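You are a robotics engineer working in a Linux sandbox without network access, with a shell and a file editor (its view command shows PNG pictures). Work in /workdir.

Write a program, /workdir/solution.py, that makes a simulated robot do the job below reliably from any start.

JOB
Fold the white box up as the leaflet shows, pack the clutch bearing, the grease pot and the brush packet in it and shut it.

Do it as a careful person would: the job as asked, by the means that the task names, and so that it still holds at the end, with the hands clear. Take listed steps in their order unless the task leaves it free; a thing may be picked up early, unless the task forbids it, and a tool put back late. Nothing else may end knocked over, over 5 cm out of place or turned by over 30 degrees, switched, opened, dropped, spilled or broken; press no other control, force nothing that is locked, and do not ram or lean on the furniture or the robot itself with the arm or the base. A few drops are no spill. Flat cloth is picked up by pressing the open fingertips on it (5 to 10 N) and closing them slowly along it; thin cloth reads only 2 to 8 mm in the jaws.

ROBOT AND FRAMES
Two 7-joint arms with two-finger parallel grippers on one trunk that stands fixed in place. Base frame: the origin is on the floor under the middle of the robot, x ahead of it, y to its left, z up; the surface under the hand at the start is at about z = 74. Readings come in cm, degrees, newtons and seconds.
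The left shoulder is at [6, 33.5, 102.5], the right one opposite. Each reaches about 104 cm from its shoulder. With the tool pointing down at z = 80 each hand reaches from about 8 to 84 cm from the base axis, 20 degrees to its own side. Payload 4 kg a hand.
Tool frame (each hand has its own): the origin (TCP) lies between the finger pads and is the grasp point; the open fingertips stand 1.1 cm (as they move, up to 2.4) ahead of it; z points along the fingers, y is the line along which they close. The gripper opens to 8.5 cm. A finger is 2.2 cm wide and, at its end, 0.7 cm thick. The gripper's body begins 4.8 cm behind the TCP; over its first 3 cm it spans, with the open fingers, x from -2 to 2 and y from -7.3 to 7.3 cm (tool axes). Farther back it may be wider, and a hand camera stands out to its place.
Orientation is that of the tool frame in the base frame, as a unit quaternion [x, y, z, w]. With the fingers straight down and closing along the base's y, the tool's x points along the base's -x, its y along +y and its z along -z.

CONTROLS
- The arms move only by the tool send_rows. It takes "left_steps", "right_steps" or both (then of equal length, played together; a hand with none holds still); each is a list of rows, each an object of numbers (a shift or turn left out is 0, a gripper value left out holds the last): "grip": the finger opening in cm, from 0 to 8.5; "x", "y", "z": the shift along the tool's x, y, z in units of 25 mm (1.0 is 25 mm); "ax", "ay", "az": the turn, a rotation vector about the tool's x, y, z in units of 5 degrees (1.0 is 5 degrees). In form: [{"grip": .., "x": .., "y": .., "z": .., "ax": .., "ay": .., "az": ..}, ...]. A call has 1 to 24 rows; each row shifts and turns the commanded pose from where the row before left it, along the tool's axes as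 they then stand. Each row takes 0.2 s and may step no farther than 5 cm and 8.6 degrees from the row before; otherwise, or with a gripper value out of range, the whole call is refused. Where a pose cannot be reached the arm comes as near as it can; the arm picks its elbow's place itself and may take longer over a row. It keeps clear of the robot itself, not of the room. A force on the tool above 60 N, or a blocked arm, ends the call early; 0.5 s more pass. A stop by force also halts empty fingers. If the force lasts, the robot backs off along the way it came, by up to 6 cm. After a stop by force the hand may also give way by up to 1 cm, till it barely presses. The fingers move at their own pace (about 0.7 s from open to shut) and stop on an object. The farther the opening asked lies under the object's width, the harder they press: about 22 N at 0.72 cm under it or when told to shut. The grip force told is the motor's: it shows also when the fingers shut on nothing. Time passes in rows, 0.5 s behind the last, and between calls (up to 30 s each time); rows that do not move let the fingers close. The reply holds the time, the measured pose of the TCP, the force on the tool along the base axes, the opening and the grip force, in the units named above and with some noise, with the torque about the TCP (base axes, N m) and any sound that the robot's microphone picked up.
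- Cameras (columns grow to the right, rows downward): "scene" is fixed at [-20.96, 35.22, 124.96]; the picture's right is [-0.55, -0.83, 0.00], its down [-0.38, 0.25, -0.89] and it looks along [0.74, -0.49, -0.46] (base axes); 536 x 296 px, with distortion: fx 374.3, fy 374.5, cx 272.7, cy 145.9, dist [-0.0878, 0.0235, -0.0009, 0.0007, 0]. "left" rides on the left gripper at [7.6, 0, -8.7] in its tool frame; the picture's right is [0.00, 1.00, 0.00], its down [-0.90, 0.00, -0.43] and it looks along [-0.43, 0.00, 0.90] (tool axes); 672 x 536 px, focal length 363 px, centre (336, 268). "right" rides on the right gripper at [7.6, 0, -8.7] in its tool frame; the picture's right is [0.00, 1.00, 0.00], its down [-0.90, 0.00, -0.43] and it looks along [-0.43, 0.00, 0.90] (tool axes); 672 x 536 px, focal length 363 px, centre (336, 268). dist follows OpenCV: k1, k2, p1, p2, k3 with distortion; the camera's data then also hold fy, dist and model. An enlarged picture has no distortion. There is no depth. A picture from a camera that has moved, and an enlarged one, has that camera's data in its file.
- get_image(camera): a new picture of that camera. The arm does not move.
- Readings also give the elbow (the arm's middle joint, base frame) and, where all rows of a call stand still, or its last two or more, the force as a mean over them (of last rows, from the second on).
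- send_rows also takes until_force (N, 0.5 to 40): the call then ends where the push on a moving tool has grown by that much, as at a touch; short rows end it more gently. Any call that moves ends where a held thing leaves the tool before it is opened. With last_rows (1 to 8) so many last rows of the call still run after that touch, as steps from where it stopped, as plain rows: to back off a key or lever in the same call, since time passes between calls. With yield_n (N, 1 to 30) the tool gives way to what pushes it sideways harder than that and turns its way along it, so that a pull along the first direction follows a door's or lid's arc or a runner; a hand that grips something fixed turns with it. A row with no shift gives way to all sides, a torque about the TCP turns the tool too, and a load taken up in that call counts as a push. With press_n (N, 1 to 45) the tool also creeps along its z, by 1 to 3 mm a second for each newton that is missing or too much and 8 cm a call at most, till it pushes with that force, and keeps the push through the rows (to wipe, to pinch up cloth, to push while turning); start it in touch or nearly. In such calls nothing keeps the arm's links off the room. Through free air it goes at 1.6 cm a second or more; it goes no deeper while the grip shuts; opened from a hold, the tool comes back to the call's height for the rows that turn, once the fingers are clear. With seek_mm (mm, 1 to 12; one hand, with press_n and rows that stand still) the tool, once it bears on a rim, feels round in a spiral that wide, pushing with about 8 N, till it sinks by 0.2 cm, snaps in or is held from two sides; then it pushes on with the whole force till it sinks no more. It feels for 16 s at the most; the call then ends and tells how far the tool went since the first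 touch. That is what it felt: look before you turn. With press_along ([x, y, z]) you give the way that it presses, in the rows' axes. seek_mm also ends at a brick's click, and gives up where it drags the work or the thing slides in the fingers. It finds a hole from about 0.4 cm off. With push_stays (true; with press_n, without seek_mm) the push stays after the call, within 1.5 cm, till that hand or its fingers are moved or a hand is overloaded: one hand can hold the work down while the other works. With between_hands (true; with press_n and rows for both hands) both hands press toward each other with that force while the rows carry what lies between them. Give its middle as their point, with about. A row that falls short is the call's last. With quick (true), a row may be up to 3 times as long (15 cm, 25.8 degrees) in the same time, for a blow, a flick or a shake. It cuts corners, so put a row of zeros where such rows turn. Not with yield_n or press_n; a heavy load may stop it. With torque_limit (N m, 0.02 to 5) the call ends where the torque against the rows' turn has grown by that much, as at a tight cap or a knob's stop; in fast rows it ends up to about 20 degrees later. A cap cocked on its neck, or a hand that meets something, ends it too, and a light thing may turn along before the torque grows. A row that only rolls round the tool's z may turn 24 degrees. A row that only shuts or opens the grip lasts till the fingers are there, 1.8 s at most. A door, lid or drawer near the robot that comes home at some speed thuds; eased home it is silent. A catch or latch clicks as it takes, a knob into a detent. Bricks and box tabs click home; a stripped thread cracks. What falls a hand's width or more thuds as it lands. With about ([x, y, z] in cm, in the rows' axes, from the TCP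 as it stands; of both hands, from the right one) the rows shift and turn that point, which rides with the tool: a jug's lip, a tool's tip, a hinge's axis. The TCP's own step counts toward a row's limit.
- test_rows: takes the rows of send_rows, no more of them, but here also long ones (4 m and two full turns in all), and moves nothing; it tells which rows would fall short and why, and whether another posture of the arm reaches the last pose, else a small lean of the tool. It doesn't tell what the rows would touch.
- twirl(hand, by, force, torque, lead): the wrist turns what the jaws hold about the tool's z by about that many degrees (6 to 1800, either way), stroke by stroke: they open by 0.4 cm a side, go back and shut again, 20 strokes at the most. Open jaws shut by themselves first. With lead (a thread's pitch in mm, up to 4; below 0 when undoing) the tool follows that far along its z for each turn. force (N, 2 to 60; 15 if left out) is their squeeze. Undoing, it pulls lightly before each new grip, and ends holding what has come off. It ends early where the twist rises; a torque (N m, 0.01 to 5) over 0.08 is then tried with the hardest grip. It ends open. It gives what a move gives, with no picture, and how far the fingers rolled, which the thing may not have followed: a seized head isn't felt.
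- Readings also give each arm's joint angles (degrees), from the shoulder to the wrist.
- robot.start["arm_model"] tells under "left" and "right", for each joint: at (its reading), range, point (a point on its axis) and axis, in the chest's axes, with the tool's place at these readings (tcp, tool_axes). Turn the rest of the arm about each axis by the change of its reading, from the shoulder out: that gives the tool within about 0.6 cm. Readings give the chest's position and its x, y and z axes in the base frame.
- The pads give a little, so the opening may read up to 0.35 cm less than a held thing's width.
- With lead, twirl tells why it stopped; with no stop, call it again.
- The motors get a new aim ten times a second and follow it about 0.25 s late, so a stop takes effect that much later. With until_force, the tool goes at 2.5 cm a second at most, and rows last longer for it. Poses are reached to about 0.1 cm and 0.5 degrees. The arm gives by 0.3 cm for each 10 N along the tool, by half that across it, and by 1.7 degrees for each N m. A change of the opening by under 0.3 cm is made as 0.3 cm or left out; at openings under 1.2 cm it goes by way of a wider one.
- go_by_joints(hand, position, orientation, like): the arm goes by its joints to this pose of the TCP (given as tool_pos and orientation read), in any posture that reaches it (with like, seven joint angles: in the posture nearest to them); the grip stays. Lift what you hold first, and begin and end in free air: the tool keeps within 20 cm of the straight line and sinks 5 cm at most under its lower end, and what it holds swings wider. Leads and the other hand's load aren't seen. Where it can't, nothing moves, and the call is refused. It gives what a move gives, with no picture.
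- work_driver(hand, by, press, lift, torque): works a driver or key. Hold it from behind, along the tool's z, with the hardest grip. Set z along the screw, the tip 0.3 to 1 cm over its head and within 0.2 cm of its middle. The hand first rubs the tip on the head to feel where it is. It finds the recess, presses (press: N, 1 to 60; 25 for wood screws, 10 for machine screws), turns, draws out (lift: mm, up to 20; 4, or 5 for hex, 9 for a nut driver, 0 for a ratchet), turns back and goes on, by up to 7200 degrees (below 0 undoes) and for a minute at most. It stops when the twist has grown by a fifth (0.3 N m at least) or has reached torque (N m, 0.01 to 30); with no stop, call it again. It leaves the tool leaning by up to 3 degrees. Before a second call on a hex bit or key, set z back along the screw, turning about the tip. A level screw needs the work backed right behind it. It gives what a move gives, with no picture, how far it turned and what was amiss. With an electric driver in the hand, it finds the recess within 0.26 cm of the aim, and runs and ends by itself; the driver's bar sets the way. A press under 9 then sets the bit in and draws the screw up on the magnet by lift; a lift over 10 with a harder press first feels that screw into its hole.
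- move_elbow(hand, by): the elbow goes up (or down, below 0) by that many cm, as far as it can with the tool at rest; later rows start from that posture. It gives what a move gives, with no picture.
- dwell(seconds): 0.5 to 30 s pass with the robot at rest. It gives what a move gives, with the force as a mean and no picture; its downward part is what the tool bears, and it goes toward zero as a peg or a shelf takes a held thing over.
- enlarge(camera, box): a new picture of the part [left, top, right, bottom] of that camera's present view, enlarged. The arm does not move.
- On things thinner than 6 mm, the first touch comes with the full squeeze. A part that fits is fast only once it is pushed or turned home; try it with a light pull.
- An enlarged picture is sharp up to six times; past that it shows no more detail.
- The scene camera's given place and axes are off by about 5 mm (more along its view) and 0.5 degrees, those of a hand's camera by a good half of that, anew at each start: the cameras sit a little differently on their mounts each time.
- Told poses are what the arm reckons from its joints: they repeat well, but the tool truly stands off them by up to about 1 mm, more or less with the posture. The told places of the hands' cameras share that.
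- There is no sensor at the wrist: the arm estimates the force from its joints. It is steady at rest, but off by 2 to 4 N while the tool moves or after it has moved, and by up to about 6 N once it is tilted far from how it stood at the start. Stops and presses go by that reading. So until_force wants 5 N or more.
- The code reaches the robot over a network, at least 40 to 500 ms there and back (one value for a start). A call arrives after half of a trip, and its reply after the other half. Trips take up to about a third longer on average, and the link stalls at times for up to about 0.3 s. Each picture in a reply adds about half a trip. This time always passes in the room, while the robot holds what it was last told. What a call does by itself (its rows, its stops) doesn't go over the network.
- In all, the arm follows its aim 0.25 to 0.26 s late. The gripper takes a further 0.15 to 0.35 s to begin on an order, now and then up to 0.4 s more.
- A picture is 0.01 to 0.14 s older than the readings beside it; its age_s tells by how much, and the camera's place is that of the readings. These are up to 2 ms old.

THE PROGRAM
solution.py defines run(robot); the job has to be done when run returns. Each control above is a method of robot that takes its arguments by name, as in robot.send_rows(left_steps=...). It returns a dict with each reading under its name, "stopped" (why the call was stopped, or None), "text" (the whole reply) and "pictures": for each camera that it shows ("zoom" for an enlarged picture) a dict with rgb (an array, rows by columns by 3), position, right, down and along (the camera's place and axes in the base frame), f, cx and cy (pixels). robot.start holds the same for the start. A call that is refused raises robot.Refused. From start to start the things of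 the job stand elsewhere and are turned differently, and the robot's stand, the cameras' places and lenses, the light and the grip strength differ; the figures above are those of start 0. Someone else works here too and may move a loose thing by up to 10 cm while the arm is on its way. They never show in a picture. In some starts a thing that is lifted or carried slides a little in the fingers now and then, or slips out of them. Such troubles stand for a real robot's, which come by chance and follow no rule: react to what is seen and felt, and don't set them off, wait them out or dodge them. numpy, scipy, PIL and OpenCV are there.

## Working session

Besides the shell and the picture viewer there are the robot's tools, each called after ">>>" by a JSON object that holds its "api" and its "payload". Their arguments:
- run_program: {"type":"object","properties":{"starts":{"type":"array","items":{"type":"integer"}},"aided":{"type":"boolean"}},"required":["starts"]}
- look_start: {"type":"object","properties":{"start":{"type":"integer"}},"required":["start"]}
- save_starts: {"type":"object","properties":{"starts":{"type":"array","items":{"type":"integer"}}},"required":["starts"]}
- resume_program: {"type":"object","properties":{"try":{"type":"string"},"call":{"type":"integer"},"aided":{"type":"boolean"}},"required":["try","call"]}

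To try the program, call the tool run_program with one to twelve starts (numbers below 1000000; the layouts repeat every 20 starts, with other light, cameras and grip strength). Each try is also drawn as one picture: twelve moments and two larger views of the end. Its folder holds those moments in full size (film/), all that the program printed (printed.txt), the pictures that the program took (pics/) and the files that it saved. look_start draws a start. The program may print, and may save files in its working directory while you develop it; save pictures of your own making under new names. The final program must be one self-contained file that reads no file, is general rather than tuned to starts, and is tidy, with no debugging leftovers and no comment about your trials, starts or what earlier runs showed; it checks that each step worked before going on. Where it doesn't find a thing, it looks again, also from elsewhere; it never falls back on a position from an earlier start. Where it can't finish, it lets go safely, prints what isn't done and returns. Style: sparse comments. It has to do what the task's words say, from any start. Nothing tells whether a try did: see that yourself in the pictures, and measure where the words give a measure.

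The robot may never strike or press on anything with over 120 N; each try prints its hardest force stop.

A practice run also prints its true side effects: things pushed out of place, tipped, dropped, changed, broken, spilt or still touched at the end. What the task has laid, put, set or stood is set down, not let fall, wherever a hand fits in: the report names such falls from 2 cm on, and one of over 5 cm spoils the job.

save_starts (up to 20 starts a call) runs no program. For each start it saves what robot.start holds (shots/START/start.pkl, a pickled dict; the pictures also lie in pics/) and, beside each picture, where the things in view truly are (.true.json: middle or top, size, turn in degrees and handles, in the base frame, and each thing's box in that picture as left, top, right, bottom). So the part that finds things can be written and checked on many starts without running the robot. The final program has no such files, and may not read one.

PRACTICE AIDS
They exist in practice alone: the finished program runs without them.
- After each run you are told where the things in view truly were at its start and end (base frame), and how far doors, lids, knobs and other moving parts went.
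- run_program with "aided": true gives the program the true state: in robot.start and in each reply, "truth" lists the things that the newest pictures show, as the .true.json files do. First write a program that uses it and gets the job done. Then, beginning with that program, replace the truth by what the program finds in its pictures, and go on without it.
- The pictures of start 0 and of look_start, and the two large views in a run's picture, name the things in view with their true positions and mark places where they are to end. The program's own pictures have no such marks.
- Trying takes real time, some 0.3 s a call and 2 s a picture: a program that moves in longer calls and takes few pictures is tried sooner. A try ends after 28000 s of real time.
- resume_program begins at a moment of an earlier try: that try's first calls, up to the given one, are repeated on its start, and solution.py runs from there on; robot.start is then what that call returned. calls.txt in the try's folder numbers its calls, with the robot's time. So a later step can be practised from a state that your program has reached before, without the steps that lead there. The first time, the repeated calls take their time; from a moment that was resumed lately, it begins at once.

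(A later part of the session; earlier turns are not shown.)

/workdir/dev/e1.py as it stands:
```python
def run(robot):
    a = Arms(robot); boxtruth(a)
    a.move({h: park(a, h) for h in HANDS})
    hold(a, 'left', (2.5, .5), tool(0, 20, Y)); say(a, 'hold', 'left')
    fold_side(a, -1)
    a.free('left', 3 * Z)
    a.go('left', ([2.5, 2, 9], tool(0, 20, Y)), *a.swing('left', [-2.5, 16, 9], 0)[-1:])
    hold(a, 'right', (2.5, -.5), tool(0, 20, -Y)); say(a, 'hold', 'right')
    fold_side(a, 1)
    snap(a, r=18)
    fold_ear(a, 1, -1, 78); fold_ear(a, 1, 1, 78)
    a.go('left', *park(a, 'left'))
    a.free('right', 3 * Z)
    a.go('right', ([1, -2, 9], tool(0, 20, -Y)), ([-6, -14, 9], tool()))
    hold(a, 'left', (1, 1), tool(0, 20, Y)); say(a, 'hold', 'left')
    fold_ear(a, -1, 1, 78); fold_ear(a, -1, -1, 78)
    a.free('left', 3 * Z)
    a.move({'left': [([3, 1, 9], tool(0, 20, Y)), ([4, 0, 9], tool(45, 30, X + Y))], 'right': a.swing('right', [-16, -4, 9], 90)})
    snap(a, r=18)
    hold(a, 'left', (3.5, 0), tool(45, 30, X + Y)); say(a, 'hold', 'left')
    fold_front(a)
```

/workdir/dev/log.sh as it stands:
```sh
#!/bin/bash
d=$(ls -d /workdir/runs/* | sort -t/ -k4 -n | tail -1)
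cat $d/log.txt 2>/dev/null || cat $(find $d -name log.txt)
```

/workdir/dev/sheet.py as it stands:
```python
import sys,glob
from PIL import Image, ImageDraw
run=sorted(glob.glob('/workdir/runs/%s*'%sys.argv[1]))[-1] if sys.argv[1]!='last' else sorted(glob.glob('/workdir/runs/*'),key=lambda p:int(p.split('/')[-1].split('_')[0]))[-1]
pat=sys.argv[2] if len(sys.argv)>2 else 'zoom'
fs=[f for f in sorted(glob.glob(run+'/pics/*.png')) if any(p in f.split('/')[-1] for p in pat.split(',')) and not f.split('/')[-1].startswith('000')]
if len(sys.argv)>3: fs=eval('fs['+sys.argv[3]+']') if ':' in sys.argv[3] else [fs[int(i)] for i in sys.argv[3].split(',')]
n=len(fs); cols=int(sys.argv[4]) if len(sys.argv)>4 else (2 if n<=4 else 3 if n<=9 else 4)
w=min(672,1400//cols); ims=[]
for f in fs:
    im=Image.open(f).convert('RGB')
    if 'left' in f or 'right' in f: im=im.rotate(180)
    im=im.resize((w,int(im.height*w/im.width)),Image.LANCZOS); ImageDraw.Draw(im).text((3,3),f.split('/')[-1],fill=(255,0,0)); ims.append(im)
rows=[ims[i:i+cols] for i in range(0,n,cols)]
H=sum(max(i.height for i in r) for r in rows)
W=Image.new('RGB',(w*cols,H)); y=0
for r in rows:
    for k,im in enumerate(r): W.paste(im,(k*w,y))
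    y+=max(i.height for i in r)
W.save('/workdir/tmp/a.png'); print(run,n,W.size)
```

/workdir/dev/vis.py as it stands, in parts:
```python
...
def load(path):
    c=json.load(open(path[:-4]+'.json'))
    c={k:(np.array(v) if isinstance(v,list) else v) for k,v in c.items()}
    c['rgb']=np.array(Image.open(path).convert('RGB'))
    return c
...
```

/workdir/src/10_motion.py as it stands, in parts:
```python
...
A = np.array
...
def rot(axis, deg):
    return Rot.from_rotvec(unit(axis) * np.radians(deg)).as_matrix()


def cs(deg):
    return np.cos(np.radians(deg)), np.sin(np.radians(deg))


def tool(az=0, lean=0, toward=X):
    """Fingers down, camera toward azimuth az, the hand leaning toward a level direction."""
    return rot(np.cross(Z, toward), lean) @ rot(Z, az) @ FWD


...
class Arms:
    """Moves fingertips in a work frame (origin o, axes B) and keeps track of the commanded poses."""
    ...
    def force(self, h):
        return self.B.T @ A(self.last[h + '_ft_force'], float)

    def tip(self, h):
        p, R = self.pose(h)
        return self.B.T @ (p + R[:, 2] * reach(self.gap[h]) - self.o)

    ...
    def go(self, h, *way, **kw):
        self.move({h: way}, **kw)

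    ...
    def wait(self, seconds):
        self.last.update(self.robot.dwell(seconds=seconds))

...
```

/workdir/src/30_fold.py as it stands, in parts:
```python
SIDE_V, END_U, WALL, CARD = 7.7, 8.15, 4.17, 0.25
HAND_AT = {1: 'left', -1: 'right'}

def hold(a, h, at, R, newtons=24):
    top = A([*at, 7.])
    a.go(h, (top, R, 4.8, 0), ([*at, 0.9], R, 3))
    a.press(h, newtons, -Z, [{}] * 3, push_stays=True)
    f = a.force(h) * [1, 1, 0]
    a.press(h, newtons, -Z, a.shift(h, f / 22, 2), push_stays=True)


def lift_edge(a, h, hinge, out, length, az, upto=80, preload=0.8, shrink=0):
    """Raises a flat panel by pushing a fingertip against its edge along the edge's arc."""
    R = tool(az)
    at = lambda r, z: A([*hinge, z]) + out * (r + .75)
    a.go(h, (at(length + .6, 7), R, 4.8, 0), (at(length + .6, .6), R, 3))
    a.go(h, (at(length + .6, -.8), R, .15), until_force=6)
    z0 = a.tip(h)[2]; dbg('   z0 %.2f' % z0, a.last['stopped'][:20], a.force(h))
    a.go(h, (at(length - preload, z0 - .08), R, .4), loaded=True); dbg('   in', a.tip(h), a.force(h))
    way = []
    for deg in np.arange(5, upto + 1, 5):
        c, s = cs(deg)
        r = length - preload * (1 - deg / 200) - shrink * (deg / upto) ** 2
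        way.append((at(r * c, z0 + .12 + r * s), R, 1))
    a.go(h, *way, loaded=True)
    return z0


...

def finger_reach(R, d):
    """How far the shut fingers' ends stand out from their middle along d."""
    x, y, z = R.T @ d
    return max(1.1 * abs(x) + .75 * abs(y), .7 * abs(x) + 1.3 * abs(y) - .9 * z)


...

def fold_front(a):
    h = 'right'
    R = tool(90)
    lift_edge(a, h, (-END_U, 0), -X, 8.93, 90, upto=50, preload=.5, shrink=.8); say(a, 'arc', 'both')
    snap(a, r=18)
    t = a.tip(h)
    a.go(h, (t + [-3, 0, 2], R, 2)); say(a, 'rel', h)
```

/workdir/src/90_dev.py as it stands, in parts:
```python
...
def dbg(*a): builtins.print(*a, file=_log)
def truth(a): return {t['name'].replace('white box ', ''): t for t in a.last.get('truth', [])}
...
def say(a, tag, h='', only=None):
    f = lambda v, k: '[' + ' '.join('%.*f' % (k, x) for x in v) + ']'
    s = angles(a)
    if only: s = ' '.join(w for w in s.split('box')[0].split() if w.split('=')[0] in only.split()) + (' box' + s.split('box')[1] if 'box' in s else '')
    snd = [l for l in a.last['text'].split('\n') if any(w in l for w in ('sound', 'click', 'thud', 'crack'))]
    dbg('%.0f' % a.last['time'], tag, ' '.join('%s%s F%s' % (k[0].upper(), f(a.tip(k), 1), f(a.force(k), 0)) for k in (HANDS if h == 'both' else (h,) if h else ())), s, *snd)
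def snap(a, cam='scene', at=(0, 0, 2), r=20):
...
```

View /workdir/tmp/a.png

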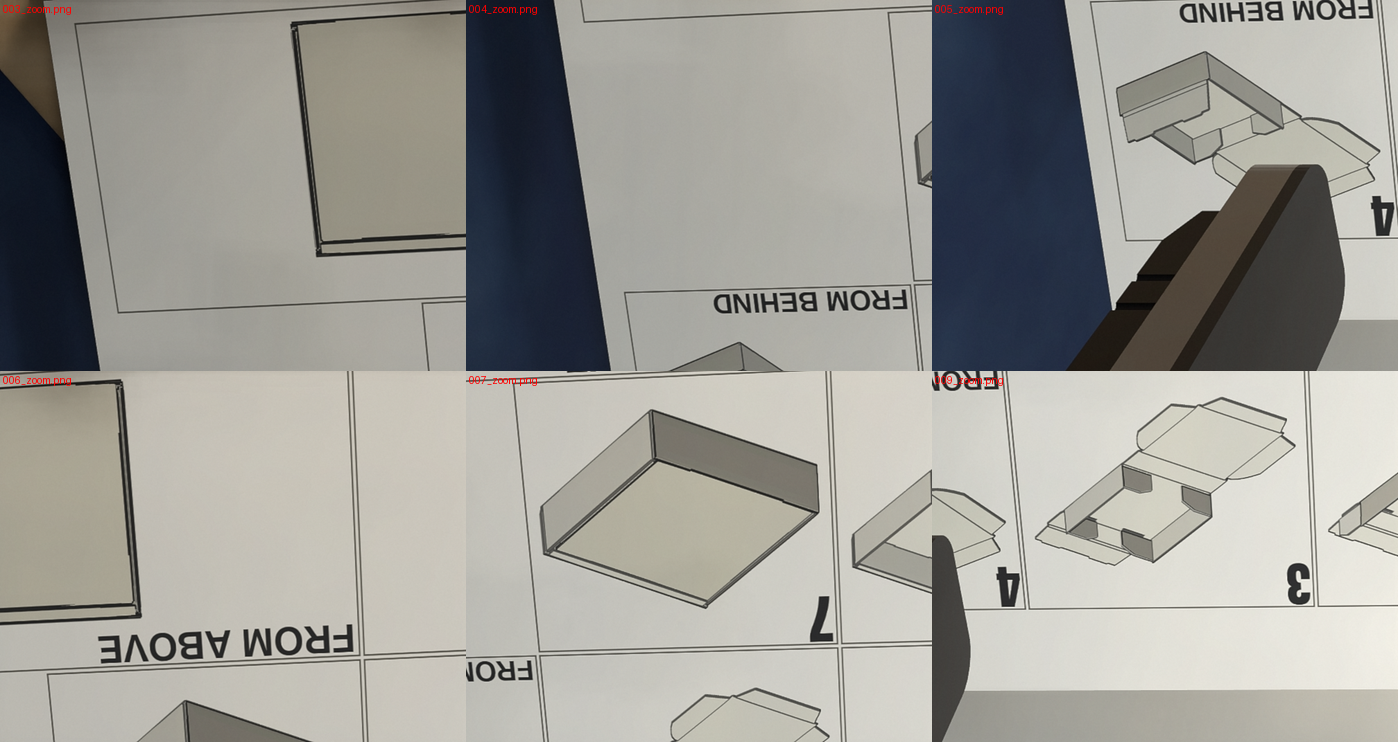

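```bash
cd /workdir && python - <<'E'
import re
s=open('src/30_fold.py').read()
i=s.index('def lift_edge'); j=s.index('def finger_reach')
s=s[:i]+'''def lift_edge(a, h, hinge, out, length, az, upto=80, preload=1.0, shrink=0):
    """Raises a flat panel by pushing a fingertip against its edge along the edge's arc."""
    R = tool(az, -6, out)
    half = finger_reach(tool(az), out, True)
    at = lambda r, z: A([*hinge, z]) + out * (r + half)
    a.go(h, (at(length + .7, 7), R, 4.8, 0), (at(length + .7, .7), R, 3))
    a.go(h, (at(length + .7, -.8), R, .15), until_force=6)
    z0 = a.tip(h)[2]
    a.go(h, (at(length - preload, z0), R, .4), loaded=True); dbg('   z0 %.2f in' % z0, a.tip(h), a.force(h))
    way, deg, rise = [], 0, .08
    while deg < upto:
        deg = min(upto, deg + np.degrees(rise / length))
        rise = min(.36, rise * 1.09)
        c, s = cs(deg)
        r = length - preload * (1 - deg / 200) - shrink * (deg / upto) ** 2
        way.append((at(r * c, z0 + (r + preload * .6) * s), R, 1))
    a.go(h, *way, loaded=True)
    return z0


def fold_side(a, s):
    h, out = HAND_AT[s], s * Y
    hinge = A([-2.5, s * SIDE_V, 0])
    at = lambda r, z: hinge + out * r + Z * z
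    lift_edge(a, h, hinge[:2], out, WALL, 0, upto=70); say(a, 'arc', 'both', 'LS RS')
    if truth(a)[HAND_AT[s] + ' side']['now'] < 20: raise SystemExit
    R = tool(0, 20, out)
    a.go(h, (at(3.8, 6), tool(), 2), (at(6.3, 3), R), (at(5.3, .7), R)); say(a, 'rel', h, 'LS RS')
    a.go(h, (at(2.3, .7), R, .8), (at(.3, 2.5), R), (at(-2.2, 2.5), R), loaded=True); say(a, 'over', h)
    a.wait(20)
    a.go(h, (at(3.5, 3), R, 1.5)); say(a, 'rel', h)
    a.go(h, (at(4, 8), R, 4.8))


'''+s[j:]
s=s.replace('''def finger_reach(R, d):''','''def finger_reach(R, d, pads=False):''').replace('''    return max(1.1 * abs(x) + .75 * abs(y), .7''','''    return max(1.1 * abs(x) + .75 * abs(y), 0 if pads else .7''')
open('src/30_fold.py','w').write(s)
E
cat src/10_motion.py src/30_fold.py src/90_dev.py dev/e1.py > solution.py
```

```text
(no output)
```

>>> {"api": "run_program", "payload": {"starts": [14,4,0], "aided": true}}

```text
start 14: the program ran to its end; ended at 20 s after 8 calls; force stops 0; side effects: spares box is still touched; picture: runs/015_start14/film.png
truly, at the start (base frame, cm): white box middle [46.1, 0.1, 74.1], turned -92.0 degrees; clutch bearing middle [38.1, 23.7, 74.9], turned -54.0 degrees; white box inside top [46.3, 0.1, 74.3], turned -92.0 degrees; grease pot middle [46.5, 22.3, 74.9], turned 89.0 degrees; brush packet middle [57.1, 21.8, 74.9], turned 11.0 degrees; white box right side middle [45.8, -9.7, 74.1], turned to 0.0 degrees (shut 90.0, open 0.0); white box right front ear middle [35.4, -9.4, 74.1], turned to -0.0 degrees (shut 90.0, open 0.0); red t-shirt middle [64.1, 52.9, 79.3], its own corners (two of the hem, then the upper outer ends) [[73.6, 50.2, 74.2], [68.7, 52.0, 74.1], [73.9, 61.1, 75.3], [71.9, 57.7,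 74.4]], the middle of its top edge [61.6, 52.7, 83.3], 11% lying open; white box right back ear middle [56.0, -10.0, 74.1], turned to 0.0 degrees (shut 90.0, open 0.0); white box left side middle [46.4, 9.8, 74.1], turned to 0.0 degrees (shut 90.0, open 0.0); white box left back ear middle [56.6, 9.5, 74.1], turned to 0.0 degrees (shut 90.0, open 0.0); white box front wall middle [35.8, 0.4, 74.1], turned to -0.0 degrees (shut 90.0, open 0.0); white box wall top middle [33.4, 0.4, 74.1], turned to 0.0 degrees (shut 90.0, open 0.0); white box back wall middle [56.4, -0.2, 74.1], turned to -0.0 degrees (shut 90.0, open 0.0); white box left front ear middle [35.9, 10.1, 74.1], turned to -0.0 degrees (shut 90.0, open 0.0); white box inner wall middle [31.0, 0.5, 74.1], turned to 0.0 degrees (shut 90.0, open 0.0)
truly, at the end (base frame, cm): white box middle [46.2, 0.1, 74.1], turned -92.0 degrees; clutch bearing middle [38.1, 23.7, 74.9], turned -54.0 degrees; white box inside top [46.4, 0.1, 74.3], turned -92.0 degrees; grease pot middle [46.5, 22.3, 74.9], turned 89.0 degrees; brush packet middle [57.1, 21.8, 74.9], turned 11.0 degrees; white box right side middle [45.9, -9.7, 74.2], turned to 0.0 degrees (shut 90.0, open 0.0); white box back wall middle [56.5, -0.2, 74.1], turned to 0.0 degrees (shut 90.0, open 0.0); white box left side middle [46.5, 9.8, 74.2], turned to 0.0 degrees (shut 90.0, open 0.0); white box right front ear middle [35.4, -9.3, 74.2], turned to 0.0 degrees (shut 90.0, open 0.0); white box left back ear middle [56.7, 9.5, 74.2], turned to 0.0 degrees (shut 90.0, open 0.0); white box front wall middle [35.9, 0.4, 74.2], turned to 0.0 degrees (shut 90.0, open 0.0); white box right back ear middle [56.1, -10.0, 74.2], turned to 0.0 degrees (shut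 90.0, open 0.0); white box wall top middle [33.5, 0.5, 74.2], turned to -0.0 degrees (shut 90.0, open 0.0); white box left front ear middle [36.0, 10.2, 74.2], turned to 0.0 degrees (shut 90.0, open 0.0); white box inner wall middle [31.1, 0.6, 74.2], turned to -0.0 degrees (shut 90.0, open 0.0); white box lid middle [66.2, -0.6, 74.1], turned to -0.0 degrees (shut 90.0, open 0.0)
truly, parts that move: white box right side turns from 90 (shut) to 0 (open) degrees: 0 at the start, 0 to 0 on the way, 0 at the end; white box right front ear turns from 90 (shut) to 0 (open) degrees: -0 at the start, -0 to -0 on the way, 0 at the end; white box right back ear turns from 90 (shut) to 0 (open) degrees: 0 at the start, 0 to 0 on the way, 0 at the end; white box left side turns from 90 (shut) to 0 (open) degrees: 0 at the start, 0 to 0 on the way, 0 at the end; white box left back ear turns from 90 (shut) to 0 (open) degrees: 0 at the start, 0 to 0 on the way, 0 at the end; white box front wall turns from 90 (shut) to 0 (open) degrees: -0 at the start, -0 to -0 on the way, 0 at the end; white box wall top turns from 90 (shut) to 0 (open) degrees: 0 at the start, 0 to 0 on the way, -0 at the end; white box back wall turns from 90 (shut) to 0 (open) degrees: -0 at the start, -0 to -0 on the way, 0 at the end

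start 4: the program ran to its end; ended at 20 s after 8 calls; force stops 0; side effects: spares box is still touched; picture: runs/015_start4/film.png
truly, at the start (base frame, cm): white box middle [43.9, -13.9, 74.1], turned -93.0 degrees; clutch bearing middle [38.2, 7.2, 74.9], turned -96.0 degrees; white box inside top [44.1, -13.9, 74.3], turned -93.0 degrees; grease pot middle [45.5, 6.6, 74.9], turned 104.0 degrees; brush packet middle [53.5, 9.8, 74.9], turned -26.0 degrees; white box right back ear middle [53.5, -24.2, 74.1], turned to 0.0 degrees (shut 90.0, open 0.0); white box right lid wing middle [63.7, -23.9, 74.1], turned to 0.0 degrees (shut 90.0, open 0.0); white box right side middle [43.3, -23.7, 74.1], turned to 0.0 degrees (shut 90.0, open 0.0); white box back wall middle [54.2, -14.5, 74.1], turned to -0.0 degrees (shut 90.0, open 0.0); white box lid middle [63.9, -15.1, 74.1], turned to 0.0 degrees (shut 90.0, open 0.0); box leaflet middle [66.8, -53.1, 87.3], turned -89.0 degrees; white box left back ear middle [54.7, -4.8, 74.1], turned to 0.0 degrees (shut 90.0, open 0.0); red t-shirt middle [64.1, 38.0, 79.3], its own corners (two of the hem, then the upper outer ends) [[73.5, 35.2, 74.2], [68.7, 37.1, 74.1], [73.9, 46.1, 75.3], [71.9, 42.7, 74.4]], the middle of its top edge [61.6, 37.7, 83.3], 11% lying open; white box left side middle [44.5, -4.2, 74.1], turned to 0.0 degrees (shut 90.0, open 0.0); white box lid flap middle [73.2, -15.6, 74.1], turned to 0.0 degrees (shut 90.0, open 0.0); white box right front ear middle [32.9, -23.0, 74.1], turned to -0.0 degrees (shut 90.0, open 0.0)
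truly, at the end (base frame, cm): white box middle [44.0, -13.9, 74.1], turned -94.0 degrees; clutch bearing middle [38.2, 7.2, 74.9], turned -96.0 degrees; white box inside top [44.2, -13.9, 74.3], turned -94.0 degrees; grease pot middle [45.5, 6.6, 74.9], turned 104.0 degrees; brush packet middle [53.5, 9.8, 74.9], turned -26.0 degrees; white box right side middle [43.4, -23.7, 74.3], turned to 4.1 degrees (shut 90.0, open 0.0); white box back wall middle [54.3, -14.6, 74.1], turned to 0.0 degrees (shut 90.0, open 0.0); white box left side middle [44.7, -4.2, 74.2], turned to 0.0 degrees (shut 90.0, open 0.0); white box right front ear middle [33.0, -22.9, 74.3], turned to 0.0 degrees (shut 90.0, open 0.0); white box left back ear middle [54.9, -4.9, 74.2], turned to 0.0 degrees (shut 90.0, open 0.0); white box front wall middle [33.8, -13.2, 74.2], turned to 0.0 degrees (shut 90.0, open 0.0); white box right back ear middle [53.6, -24.3, 74.3], turned to 0.0 degrees (shut 90.0, open 0.0); white box wall top middle [31.4, -13.1, 74.2], turned to -0.0 degrees (shut 90.0, open 0.0); white box left front ear middle [34.3, -3.5, 74.2], turned to 0.0 degrees (shut 90.0, open 0.0); white box inner wall middle [29.0, -12.9, 74.2], turned to -0.0 degrees (shut 90.0, open 0.0); white box lid middle [64.0, -15.2, 74.1], turned to -0.0 degrees (shut 90.0, open 0.0)
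truly, parts that move: white box right back ear turns from 90 (shut) to 0 (open) degrees: 0 at the start, 0 to 0 on the way, 0 at the end; white box right lid wing turns from 90 (shut) to 0 (open) degrees: 0 at the start, 0 to 0 on the way, 0 at the end; white box right side turns from 90 (shut) to 0 (open) degrees: 0 at the start, 0 to 4.1 on the way, 4.1 at the end; white box back wall turns from 90 (shut) to 0 (open) degrees: -0 at the start, -0 to -0 on the way, 0 at the end; white box lid turns from 90 (shut) to 0 (open) degrees: 0 at the start, 0 to 0 on the way, -0 at the end; white box left back ear turns from 90 (shut) to 0 (open) degrees: 0 at the start, 0 to 0 on the way, 0 at the end; white box left side turns from 90 (shut) to 0 (open) degrees: 0 at the start, 0 to 0 on the way, 0 at the end; white box lid flap turns from 90 (shut) to 0 (open) degrees: 0 at the start, 0 to 0 on the way, 0 at the end

start 0: the program ran to its end; ended at 22 s after 8 calls; force stops 0; side effects: spares box is still touched; picture: runs/015_start0/film.png
truly, at the start (base frame, cm): white box middle [38.1, -9.7, 74.1], turned -71.0 degrees; clutch bearing middle [32.6, 7.3, 74.9], turned -85.0 degrees; white box inside top [38.3, -9.7, 74.3], turned -71.0 degrees; grease pot middle [38.8, 14.3, 74.9], turned 98.0 degrees; brush packet middle [48.2, 14.6, 74.9], turned 7.0 degrees; white box right back ear middle [50.9, -15.6, 74.1], turned to 0.0 degrees (shut 90.0, open 0.0); white box right side middle [41.3, -19.0, 74.1], turned to 0.0 degrees (shut 90.0, open 0.0); white box right lid wing middle [60.2, -11.4, 74.1], turned to 0.0 degrees (shut 90.0, open 0.0); white box back wall middle [47.8, -6.4, 74.1], turned to -0.0 degrees (shut 90.0, open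 0.0); white box right front ear middle [31.4, -22.4, 74.1], turned to -0.0 degrees (shut 90.0, open 0.0); box leaflet middle [59.9, -46.5, 87.3], turned -86.0 degrees; white box lid middle [57.0, -3.2, 74.1], turned to 0.0 degrees (shut 90.0, open 0.0); white box left lid wing middle [54.4, 5.2, 74.1], turned to 0.0 degrees (shut 90.0, open 0.0); white box front wall middle [28.4, -13.1, 74.1], turned to -0.0 degrees (shut 90.0, open 0.0); white box left back ear middle [44.5, 2.8, 74.1], turned to 0.0 degrees (shut 90.0, open 0.0); red t-shirt middle [59.1, 42.9, 79.3], its own corners (two of the hem, then the upper outer ends) [[68.5, 40.2, 74.2], [63.7, 42.1, 74.1], [68.9, 51.1, 75.3], [66.9, 47.7, 74.4]], the middle of its top edge [56.6, 42.7, 83.3], 11% lying open
truly, at the end (base frame, cm): white box middle [38.1, -9.6, 74.1], turned -71.0 degrees; clutch bearing middle [32.6, 7.3, 74.9], turned -85.0 degrees; white box inside top [38.2, -9.6, 74.3], turned -71.0 degrees; grease pot middle [38.8, 14.3, 74.9], turned 98.0 degrees; brush packet middle [48.2, 14.6, 74.9], turned 7.0 degrees; white box right side middle [41.2, -18.9, 74.3], turned to 4.0 degrees (shut 90.0, open 0.0); white box back wall middle [47.8, -6.4, 74.2], turned to 0.0 degrees (shut 90.0, open 0.0); white box left side middle [35.0, -0.4, 74.2], turned to 0.0 degrees (shut 90.0, open 0.0); white box right front ear middle [31.3, -22.2, 74.3], turned to 0.0 degrees (shut 90.0, open 0.0); white box left back ear middle [44.6, 2.8, 74.2], turned to 0.0 degrees (shut 90.0, open 0.0); white box front wall middle [28.3, -12.9, 74.2], turned to 0.0 degrees (shut 90.0, open 0.0); white box right back ear middle [50.8, -15.6, 74.3], turned to 0.0 degrees (shut 90.0, open 0.0); white box wall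 top middle [26.0, -13.7, 74.2], turned to -0.0 degrees (shut 90.0, open 0.0); white box left front ear middle [25.0, -3.7, 74.2], turned to 0.0 degrees (shut 90.0, open 0.0); white box inner wall middle [23.7, -14.5, 74.2], turned to -0.0 degrees (shut 90.0, open 0.0); white box lid middle [57.0, -3.2, 74.2], turned to -0.0 degrees (shut 90.0, open 0.0)
truly, parts that move: white box right back ear turns from 90 (shut) to 0 (open) degrees: 0 at the start, 0 to 0 on the way, 0 at the end; white box right side turns from 90 (shut) to 0 (open) degrees: 0 at the start, 0 to 4 on the way, 4 at the end; white box right lid wing turns from 90 (shut) to 0 (open) degrees: 0 at the start, 0 to 0 on the way, 0 at the end; white box back wall turns from 90 (shut) to 0 (open) degrees: -0 at the start, -0 to -0 on the way, 0 at the end; white box right front ear turns from 90 (shut) to 0 (open) degrees: -0 at the start, -0 to -0 on the way, 0 at the end; white box lid turns from 90 (shut) to 0 (open) degrees: 0 at the start, 0 to 0 on the way, -0 at the end; white box left lid wing turns from 90 (shut) to 0 (open) degrees: 0 at the start, 0 to 0 on the way, 0 at the end; white box front wall turns from 90 (shut) to 0 (open) degrees: -0 at the start, -0 to -0 on the way, 0 at the end
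```

```bash
cd /workdir; for d in $(ls -d runs/* | tail -3); do echo $d; cat $d/log.txt; done; nproc
```

```text
runs/015_start0
10 hold L[2.5 0.5 0.3] F[-1 3 20]  box[0. 0.]-71
   z0 0.06 in [ -2.53 -12.31   0.06] [  0.81 -13.92   2.8 ]
22 arc L[2.5 0.6 0.3] F[-2 7 25] R[-2.5 -9.6 3.9] F[0 -1 1] RS=4 box[0.  0.1]-71
runs/015_start14
9 hold L[2.6 0.5 0.3] F[-2 1 22]  box[ 0.1 -0.1]-92
   z0 0.04 in [ -2.53 -12.41   0.06] [ -1.78 -12.07   5.1 ]
20 arc L[2.6 0.6 0.3] F[-2 2 24] R[-2.5 -9.6 3.8] F[1 -1 1]  box[0.1 0. ]-92
runs/015_start4
9 hold L[2.5 0.4 0.3] F[-3 4 21]  box[ 0.1 -0.1]-93
   z0 0.05 in [ -2.57 -12.38   0.04] [  0.81 -13.48   3.  ]
20 arc L[2.6 0.5 0.3] F[-3 6 24] R[-2.5 -9.7 3.9] F[0 -1 -2] RS=4 box[0.1 0. ]-94
2
```

```bash
cd /workdir && cat runs/015_start14/calls.txt | cut -c1-150; cat > dev/e2.py <<'E'
def run(robot):
    a = Arms(robot); a.o = A([46.1, .1, 74]); a.B = rot(Z, -1.7)
    h = 'right'; out = -Y; hinge = (-2.5, -7.7); length = 4.17
    for az, lean, pre, n in ((0, -6, 1.0, 2), (0, 0, 1.0, 2)):
        R = tool(az, lean, out); half = .75 if az == 0 else 1.1
        at = lambda r, z: A([*hinge, z]) + out * (r + half)
        a.go(h, (at(4.9, 1.5), R, 4.8, 0), (at(4.9, .7), R, 3))
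        a.go(h, (at(4.9, -.8), R, .15), until_force=6)
        z0 = a.tip(h)[2]
        a.go(h, (at(4.17 - pre, z0), R, .4), loaded=True)
        dbg('az %d lean %d pre %.2f z0 %.2f in %s %s |' % (az, lean, pre, z0, a.tip(h)[1:], a.force(h)[1:]))
        way, deg, rise = [], 0, .08
        while deg < 24:
            deg = deg + np.degrees(rise / length)
            rise = min(.36, rise * 1.09)
            c, s = cs(deg)
            r = length - pre * (1 - deg / 200)
            way.append((at(r * c, z0 + (r + pre * .6) * s), R, 1))
        for i in range(0, len(way), n):
            a.go(h, *way[i:i + n], loaded=True)
            T = truth(a)
            dbg(way[i:i + n][-1][0][1:], a.tip(h)[1:], a.force(h)[1:], T['right side']['now'], T['right side']['centre'], T['white box']['tilt'], a.tip('left')[1:], a.force('left')[1:])
        a.go(h, (at(4.9, 1.5), R, 2))
E
cat src/10_motion.py src/30_fold.py src/90_dev.py dev/e2.py > solution.py
```

```text
1 5.0 s send_rows
2 7.0 s send_rows
3 8.2 s send_rows
4 9.2 s send_rows
5 10.8 s send_rows
6 12.9 s send_rows
7 14.5 s send_rows
8 19.7 s send_rows
```

>>> {"api": "resume_program", "payload": {"try": "015_start14", "call": 4, "aided": true}}

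```text
start 14: the program ran to its end; ended at 34 s after 22 calls; force stops 0; side effects: spares box is still touched; picture: runs/016_start14/film.png
truly, at the start (base frame, cm): white box middle [46.1, 0.1, 74.1], turned -92.0 degrees; clutch bearing middle [38.1, 23.7, 74.9], turned -54.0 degrees; white box inside top [46.3, 0.1, 74.3], turned -92.0 degrees; grease pot middle [46.5, 22.3, 74.9], turned 89.0 degrees; brush packet middle [57.1, 21.8, 74.9], turned 11.0 degrees; white box right side middle [45.8, -9.7, 74.1], turned to 0.0 degrees (shut 90.0, open 0.0); white box right front ear middle [35.4, -9.4, 74.1], turned to -0.0 degrees (shut 90.0, open 0.0); red t-shirt middle [64.1, 52.9, 79.3], its own corners (two of the hem, then the upper outer ends) [[73.6, 50.2, 74.2], [68.7, 52.0, 74.1], [73.9, 61.1, 75.3], [71.9, 57.7, 74.4]], the middle of its top edge [61.6, 52.7, 83.3], 11% lying open; white box right back ear middle [56.0, -10.0, 74.1], turned to 0.0 degrees (shut 90.0, open 0.0); white box left side middle [46.4, 9.8, 74.1], turned to 0.0 degrees (shut 90.0, open 0.0); white box left back ear middle [56.6, 9.5, 74.1], turned to 0.0 degrees (shut 90.0, open 0.0); white box front wall middle [35.8, 0.4, 74.1], turned to -0.0 degrees (shut 90.0, open 0.0); white box wall top middle [33.4, 0.4, 74.1], turned to 0.0 degrees (shut 90.0, open 0.0); white box back wall middle [56.4, -0.2, 74.1], turned to -0.0 degrees (shut 90.0, open 0.0); white box left front ear middle [35.9, 10.1, 74.1], turned to -0.0 degrees (shut 90.0, open 0.0); white box inner wall middle [31.0, 0.5, 74.1], turned to 0.0 degrees (shut 90.0, open 0.0)
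truly, at the end (base frame, cm): white box middle [46.2, 0.2, 74.1], turned -92.0 degrees; clutch bearing middle [38.1, 23.7, 74.9], turned -54.0 degrees; white box inside top [46.4, 0.2, 74.3], turned -92.0 degrees; grease pot middle [46.5, 22.3, 74.9], turned 89.0 degrees; brush packet middle [57.1, 21.8, 74.9], turned 11.0 degrees; white box right side middle [45.9, -9.6, 74.2], turned to 0.1 degrees (shut 90.0, open 0.0); white box back wall middle [56.5, -0.2, 74.1], turned to 0.0 degrees (shut 90.0, open 0.0); white box left side middle [46.6, 9.9, 74.2], turned to 0.0 degrees (shut 90.0, open 0.0); white box right front ear middle [35.4, -9.2, 74.2], turned to 0.0 degrees (shut 90.0, open 0.0); white box left back ear middle [56.8, 9.5, 74.2], turned to 0.0 degrees (shut 90.0, open 0.0); white box front wall middle [35.9, 0.6, 74.2], turned to 0.0 degrees (shut 90.0, open 0.0); white box right back ear middle [56.1, -9.9, 74.2], turned to 0.0 degrees (shut 90.0, open 0.0); white box wall top middle [33.5, 0.7, 74.2], turned to -0.0 degrees (shut 90.0, open 0.0); white box left front ear middle [36.1, 10.3, 74.2], turned to 0.0 degrees (shut 90.0, open 0.0); white box lid middle [66.2, -0.6, 74.1], turned to -0.0 degrees (shut 90.0, open 0.0); white box inner wall middle [31.1, 0.7, 74.2], turned to -0.0 degrees (shut 90.0, open 0.0)
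truly, parts that move: white box right side turns from 90 (shut) to 0 (open) degrees: 0 at the start, 0 to 11.8 on the way, 0.1 at the end; white box right front ear turns from 90 (shut) to 0 (open) degrees: -0 at the start, -0 to -0 on the way, 0 at the end; white box right back ear turns from 90 (shut) to 0 (open) degrees: 0 at the start, 0 to 0 on the way, 0 at the end; white box left side turns from 90 (shut) to 0 (open) degrees: 0 at the start, 0 to 0 on the way, 0 at the end; white box left back ear turns from 90 (shut) to 0 (open) degrees: 0 at the start, 0 to 0 on the way, 0 at the end; white box front wall turns from 90 (shut) to 0 (open) degrees: -0 at the start, -0 to -0 on the way, 0 at the end; white box wall top turns from 90 (shut) to 0 (open) degrees: 0 at the start, 0 to 0 on the way, -0 at the end; white box back wall turns from 90 (shut) to 0 (open) degrees: -0 at the start, -0 to -0 on the way, 0 at the end
```

```bash
cd /workdir && sh dev/log.sh
```

```text
az 0 lean -6 pre 1.00 z0 0.06 in [-12.41   0.04] [-11.83   4.6 ] |
[-11.63   0.21] [-12.4    0.04] [-11.24   0.9 ] 0.0 [45.9, -9.7, 74.2] 0 [0.52 0.28] [ 2.15 24.  ]
[-11.63   0.4 ] [-12.37   0.21] [-10.63  -0.3 ] 2.3 [45.9, -9.7, 74.2] 0 [0.53 0.27] [ 2.25 24.  ]
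[-11.63   0.61] [-12.34   0.35] [-10.53  -0.9 ] 4.1 [45.9, -9.7, 74.3] 0 [0.55 0.27] [ 2.55 24.  ]
[-11.61   0.87] [-12.29   0.58] [-10.13  -1.1 ] 7.0 [45.9, -9.7, 74.4] 0 [0.56 0.27] [ 2.65 24.  ]
[-11.57   1.17] [-12.24   0.87] [-8.71 -1.7 ] 11.3 [45.9, -9.6, 74.6] 0 [0.56 0.25] [ 2.85 24.3 ]
[-11.49   1.52] [-11.5    1.49] [-0.62  0.1 ] 0.0 [45.9, -9.6, 74.1] 0 [0.57 0.25] [ 2.66 23.8 ]
[-11.43   1.72] [-11.49   1.67] [-1.01 -0.1 ] 0.0 [45.9, -9.7, 74.1] 0 [0.57 0.25] [ 2.75 24.  ]
az 0 lean 0 pre 1.00 z0 0.01 in [-12.27   0.02] [-11.7   2.6] |
[-11.63   0.16] [-12.25   0.02] [-11.57   0.  ] 0.0 [45.9, -9.6, 74.2] 0 [0.58 0.25] [ 3.06 24.  ]
[-11.63   0.34] [-12.22   0.17] [-11.57  -1.  ] 1.9 [45.9, -9.6, 74.2] 0 [0.59 0.25] [ 3.46 24.  ]
[-11.63   0.56] [-12.22   0.3 ] [-9.48 -1.7 ] 4.1 [45.9, -9.6, 74.3] 0 [0.6  0.25] [ 3.46 24.1 ]
[-11.61   0.81] [-12.2    0.56] [-8.88 -2.5 ] 7.3 [45.9, -9.6, 74.4] 0 [0.61 0.25] [ 3.56 24.1 ]
[-11.57   1.12] [-12.12   0.87] [-9.09 -3.7 ] 11.8 [45.9, -9.5, 74.6] 0 [0.62 0.25] [ 3.65 24.4 ]
[-11.49   1.47] [-11.48   1.44] [-2.22 -0.5 ] 0.1 [45.9, -9.6, 74.2] 0 [0.64 0.29] [ 3.37 23.8 ]
[-11.43   1.67] [-11.36   1.69] [-1.51 -0.5 ] 0.1 [45.9, -9.6, 74.2] 0 [0.64 0.29] [ 3.46 24.  ]
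```

```bash
cd /workdir && sed -i 's/upto=80, preload=1.0, shrink=0/upto=80, preload=1.7, shrink=0/; s/def hold(a, h, at, R, newtons=24)/def hold(a, h, at, R, newtons=36)/; s/r = length - preload \* (1 - deg \/ 200)/r = length - preload * min(1, 1.2 - deg \/ 100)/; s/z0 + (r + preload \* .6) \* s/z0 + (r + length) \/ 2 * s/; s/R = tool(az, -6, out)/R = tool(az, -3, out)/; s/deg, rise = \[\], 0, .08/deg, rise = [], 0, .14/' src/30_fold.py && sed -n 12,32p src/30_fold.py && cat src/10_motion.py src/30_fold.py src/90_dev.py dev/e1.py > solution.py
```

```text
def lift_edge(a, h, hinge, out, length, az, upto=80, preload=1.7, shrink=0):
    """Raises a flat panel by pushing a fingertip against its edge along the edge's arc."""
    R = tool(az, -3, out)
    half = finger_reach(tool(az), out, True)
    at = lambda r, z: A([*hinge, z]) + out * (r + half)
    a.go(h, (at(length + .7, 7), R, 4.8, 0), (at(length + .7, .7), R, 3))
    a.go(h, (at(length + .7, -.8), R, .15), until_force=6)
    z0 = a.tip(h)[2]
    a.go(h, (at(length - preload, z0), R, .4), loaded=True); dbg('   z0 %.2f in' % z0, a.tip(h), a.force(h))
    way, deg, rise = [], 0, .14
    while deg < upto:
        deg = min(upto, deg + np.degrees(rise / length))
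        rise = min(.36, rise * 1.09)
        c, s = cs(deg)
        r = length - preload * min(1, 1.2 - deg / 100) - shrink * (deg / upto) ** 2
        way.append((at(r * c, z0 + (r + length) / 2 * s), R, 1))
    a.go(h, *way, loaded=True)
    return z0
```

>>> {"api": "run_program", "payload": {"starts": [14], "aided": true}}

```text
start 14: the program ran to its end; ended at 163 s after 59 calls; force stops 0; side effects: spares box is still touched; picture: runs/017_start14/film.png
truly, at the start (base frame, cm): white box middle [46.1, 0.1, 74.1], turned -92.0 degrees; clutch bearing middle [38.1, 23.7, 74.9], turned -54.0 degrees; white box inside top [46.3, 0.1, 74.3], turned -92.0 degrees; grease pot middle [46.5, 22.3, 74.9], turned 89.0 degrees; brush packet middle [57.1, 21.8, 74.9], turned 11.0 degrees; white box right side middle [45.8, -9.7, 74.1], turned to 0.0 degrees (shut 90.0, open 0.0); white box right front ear middle [35.4, -9.4, 74.1], turned to -0.0 degrees (shut 90.0, open 0.0); red t-shirt middle [64.1, 52.9, 79.3], its own corners (two of the hem, then the upper outer ends) [[73.6, 50.2, 74.2], [68.7, 52.0, 74.1], [73.9, 61.1, 75.3], [71.9, 57.7, 74.4]], the middle of its top edge [61.6, 52.7, 83.3], 11% lying open; white box right back ear middle [56.0, -10.0, 74.1], turned to 0.0 degrees (shut 90.0, open 0.0); white box left side middle [46.4, 9.8, 74.1], turned to 0.0 degrees (shut 90.0, open 0.0); white box left back ear middle [56.6, 9.5, 74.1], turned to 0.0 degrees (shut 90.0, open 0.0); white box front wall middle [35.8, 0.4, 74.1], turned to -0.0 degrees (shut 90.0, open 0.0); white box wall top middle [33.4, 0.4, 74.1], turned to 0.0 degrees (shut 90.0, open 0.0); white box back wall middle [56.4, -0.2, 74.1], turned to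 -0.0 degrees (shut 90.0, open 0.0); white box left front ear middle [35.9, 10.1, 74.1], turned to -0.0 degrees (shut 90.0, open 0.0); white box inner wall middle [31.0, 0.5, 74.1], turned to 0.0 degrees (shut 90.0, open 0.0)
truly, at the end (base frame, cm): white box middle [46.2, 0.1, 74.1], turned -91.0 degrees; clutch bearing middle [38.1, 23.7, 74.9], turned -54.0 degrees; white box inside top [46.4, 0.1, 74.3], turned -91.0 degrees; grease pot middle [46.5, 22.3, 74.9], turned 89.0 degrees; brush packet middle [57.1, 21.8, 74.9], turned 11.0 degrees; white box left back ear middle [54.4, 5.9, 76.8], turned to 83.4 degrees (shut 90.0, open 0.0); white box back wall middle [56.5, -0.1, 74.2], turned to 0.0 degrees (shut 90.0, open 0.0); white box right back ear middle [54.2, -6.2, 76.9], turned to 83.7 degrees (shut 90.0, open 0.0); white box left side middle [46.4, 8.4, 76.2], turned to 72.9 degrees (shut 90.0, open 0.0); white box right side middle [46.1, -8.2, 76.1], turned to 70.6 degrees (shut 90.0, open 0.0); white box inner wall middle [31.1, 0.4, 74.2], turned to 0.0 degrees (shut 90.0, open 0.0); white box wall top middle [33.5, 0.4, 74.2], turned to -0.2 degrees (shut 90.0, open 0.0); white box front wall middle [36.0, 0.3, 74.2], turned to 0.1 degrees (shut 90.0, open 0.0); white box left front ear middle [38.1, 6.1, 76.9], turned to 80.9 degrees (shut 90.0, open 0.0); white box right front ear middle [37.7, -5.6, 77.0], turned to 78.2 degrees (shut 90.0, open 0.0); white box lid middle [66.3, -0.3, 74.2], turned to -0.0 degrees (shut 90.0, open 0.0)
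truly, parts that move: white box right side turns from 90 (shut) to 0 (open) degrees: 0 at the start, 0 to 127 on the way, 70.6 at the end; white box right front ear turns from 90 (shut) to 0 (open) degrees: -0 at the start, -0 to 141.8 on the way, 78.2 at the end; white box right back ear turns from 90 (shut) to 0 (open) degrees: 0 at the start, 0 to 149.8 on the way, 83.7 at the end; white box left side turns from 90 (shut) to 0 (open) degrees: 0 at the start, 0 to 134.1 on the way, 72.9 at the end; white box left back ear turns from 90 (shut) to 0 (open) degrees: 0 at the start, -0.1 to 147.7 on the way, 83.4 at the end; white box front wall turns from 90 (shut) to 0 (open) degrees: -0 at the start, -0 to 0.1 on the way, 0.1 at the end; white box wall top turns from 90 (shut) to 0 (open) degrees: 0 at the start, -0.2 to 0 on the way, -0.2 at the end; white box back wall turns from 90 (shut) to 0 (open) degrees: -0 at the start, -0 to 0.1 on the way, 0 at the end
```

```bash
cd /workdir && sh dev/log.sh
```

```text
10 hold L[2.6 0.5 0.3] F[-5 4 33]  box[ 0.  -0.1]-92
   z0 0.03 in [ -2.51 -12.18   0.05] [ -0.   -20.01   6.1 ]
19 arc L[2.7 0.7 0.2] F[-4 7 35] R[-2.5 -10.2 3.5] F[-1 -9 5] RS=56 box[0.2 0.2]-92
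22 rel R[-2.5 -13.0 0.6] F[-1 -2 0] RS=25 box[0.2 0.2]-92
24 over R[-2.5 -5.7 2.4] F[-0 -7 0] RS=126 box[0.4 0.6]-94
47 rel R[-2.5 -11.2 3.0] F[0 -1 -0] RS=75 box[0.4 0.5]-94
56 hold R[2.7 -0.5 0.3] F[-6 -5 34] RS=75 box[0.1 0.5]-94
   z0 -0.01 in [-2.63 12.47 -0.01] [-1.68 22.35  6.3 ]
66 arc L[-2.7 10.1 3.7] F[-3 10 8] R[2.9 -0.8 0.3] F[-3 -10 36] LS=62 RS=75 box[0.3 0. ]-92
68 rel L[-2.5 13.0 0.7] F[1 2 -0] LS=28 RS=75 box[0.3 0. ]-92
71 over L[-2.5 5.8 2.4] F[1 5 -0] LS=133 RS=75 box[ 0.4 -0.2]-92
93 rel L[-2.5 11.2 3.0] F[2 0 -1] LS=80 RS=75 box[ 0.4 -0.1]-91
98 ear L[-5.8 5.1 2.5] F[1 0 0] LFE=147 LS=74 RS=75 box[ 0.4 -0.1]-91
102 rel L[-9.0 5.9 7.4] F[1 1 -1] LFE=81 LS=73 RS=75 box[0.4 0. ]-91
108 ear L[5.9 5.1 2.5] F[1 -1 -1] LBE=148 LFE=81 LS=73 RS=75 box[0.4 0. ]-91
112 rel L[9.2 5.9 7.4] F[1 -0 -2] LBE=84 LFE=81 LS=73 RS=75 box[0.4 0. ]-91
123 hold L[1.0 0.9 0.3] F[-6 4 33] LBE=83 LFE=81 LS=73 RS=75 box[0.1 0. ]-91
127 ear R[5.7 -5.1 2.5] F[-1 -0 -1] LBE=83 LFE=81 LS=73 RBE=150 RS=71 box[0.1 0. ]-91
132 rel R[9.1 -5.9 7.5] F[-1 -1 0] LBE=83 LFE=81 LS=73 RBE=84 RS=70 box[0.1 0. ]-91
137 ear R[-5.8 -5.0 2.6] F[-0 -1 1] LBE=83 LFE=81 LS=73 RBE=84 RFE=142 RS=73 box[0.1 0. ]-91
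141 rel R[-9.1 -5.9 7.6] F[-1 -2 -1] LBE=83 LFE=81 LS=73 RBE=84 RFE=78 RS=71 box[ 0.2 -0.1]-91
149 hold L[3.6 -0.0 0.7] F[-3 5 35] LBE=83 LFE=81 LS=73 RBE=84 RFE=78 RS=71 box[0.1 0.1]-91
   z0 0.02 in [-17.55  -0.03   0.03] [-2.21 -2.58  0.6 ]
162 arc L[3.7 -0.1 0.7] F[-3 4 34] R[-14.0 -0.0 6.4] F[-1 -0 0] LBE=83 LFE=81 LS=73 RBE=84 RFE=78 RS=71 box[0.1 0. ]-91
163 rel R[-17.1 -0.1 8.4] F[-0 -1 0] LBE=83 LFE=81 LS=73 RBE=84 RFE=78 RS=71 box[0.1 0. ]-91
```

```bash
cd /workdir && tail -12 runs/017_start14/calls.txt && python dev/sheet.py 017 zoom 0:2 2 && python - <<'E'
s=open('/workdir/src/30_fold.py').read()
i=s.index('def fold_front')
s=s[:i]+'''def fold_front(a):
    h, long = 'right', 8.93
    at = lambda u, z: A([u, 0, z])
    lift_edge(a, h, (-END_U, 0), -X, long, 90, upto=55, preload=1.3, shrink=.5); say(a, 'arc', 'both', 'FW WT IW')
    R = tool(90, 15, -X)
    a.go(h, (a.tip(h) + [-1.5, 0, 1.5], tool(90), 2), (at(-19, 5), R, 3), (at(-19, .7), R)); say(a, 'rel', h, 'FW WT IW')
    way = []
    for deg in range(10, 81, 7):
        c, s = cs(deg)
        way.append((at(-END_U - long * c - .4, max(.7, long * s - 2)), R, 1.5))
    a.go(h, *way, loaded=True); say(a, 'up', h, 'FW WT IW')
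    snap(a, at=(-6, 0, 3), r=13)
    R, gap = tool(90), 4.6
    inner = lambda u, z, gap: (at(u - gap / 2, z), R, 1, gap)
    a.go(h, (at(-10.8, 7), R, 1), (at(-11.3, 7), R, 1, 2), (at(-12, 7), R, 1, 3.4), inner(-10.3, 7, gap), loaded=True); say(a, 'open', h, 'FW WT IW')
    for u, z in ((-8.9, 7), (-7.6, 6.8), (-6.6, 6.3), (-5.8, 5.5), (-5.3, 4.5), (-5.2, 3.7)):
        a.go(h, inner(u, z, gap), loaded=True); say(a, 'over', h)
    snap(a, at=(-6, 0, 3), r=13)
    for u, z, gap in ((-5.2, 3.1, 3.9), (-5.4, 2.5, 3.0), (-6.0, 1.9, 2.3), (-6.7, 1.5, 1.6), (-7.3, 1.3, .9), (-7.55, 1.3, .5)):
        a.go(h, inner(u, z, gap), (*inner(u, z, gap),), loaded=True); say(a, 'roll %.2f %.0f' % (a.last[h + '_finger_gap'], a.last[h + '_grasp_force']), h)
    snap(a, at=(-6, 0, 3), r=13)
    a.go(h, (at(-7.83, 1.3), R, 1, 3), loaded=True)
    a.go(h, (at(-7.83, 9), R, 3)); say(a, 'rel', h)
    snap(a, at=(-6, 0, 3), r=13)
'''
open('/workdir/src/30_fold.py','w').write(s)
E
cat > dev/e2.py <<'E'
def run(robot):
    a = Arms(robot); a.o = A([46.2, .1, 74]); a.B = rot(Z, -1.2); a.gap = dict(left=0, right=0)
    a.sc = __import__('pickle').load(open('/workdir/shots/14/start.pkl', 'rb'))['pictures']['scene']
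    fold_front(a)
E
cat src/10_motion.py src/30_fold.py src/90_dev.py dev/e2.py > solution.py
```

```text
48 145.3 s send_rows
49 145.4 s enlarge
50 146.8 s send_rows
51 148.0 s send_rows
52 149.0 s send_rows
53 151.3 s send_rows
54 153.3 s send_rows
55 154.6 s send_rows
56 160.7 s send_rows
57 161.7 s send_rows
58 161.8 s enlarge
59 162.8 s send_rows
/workdir/runs/017_start14 2 (1344, 368)
```

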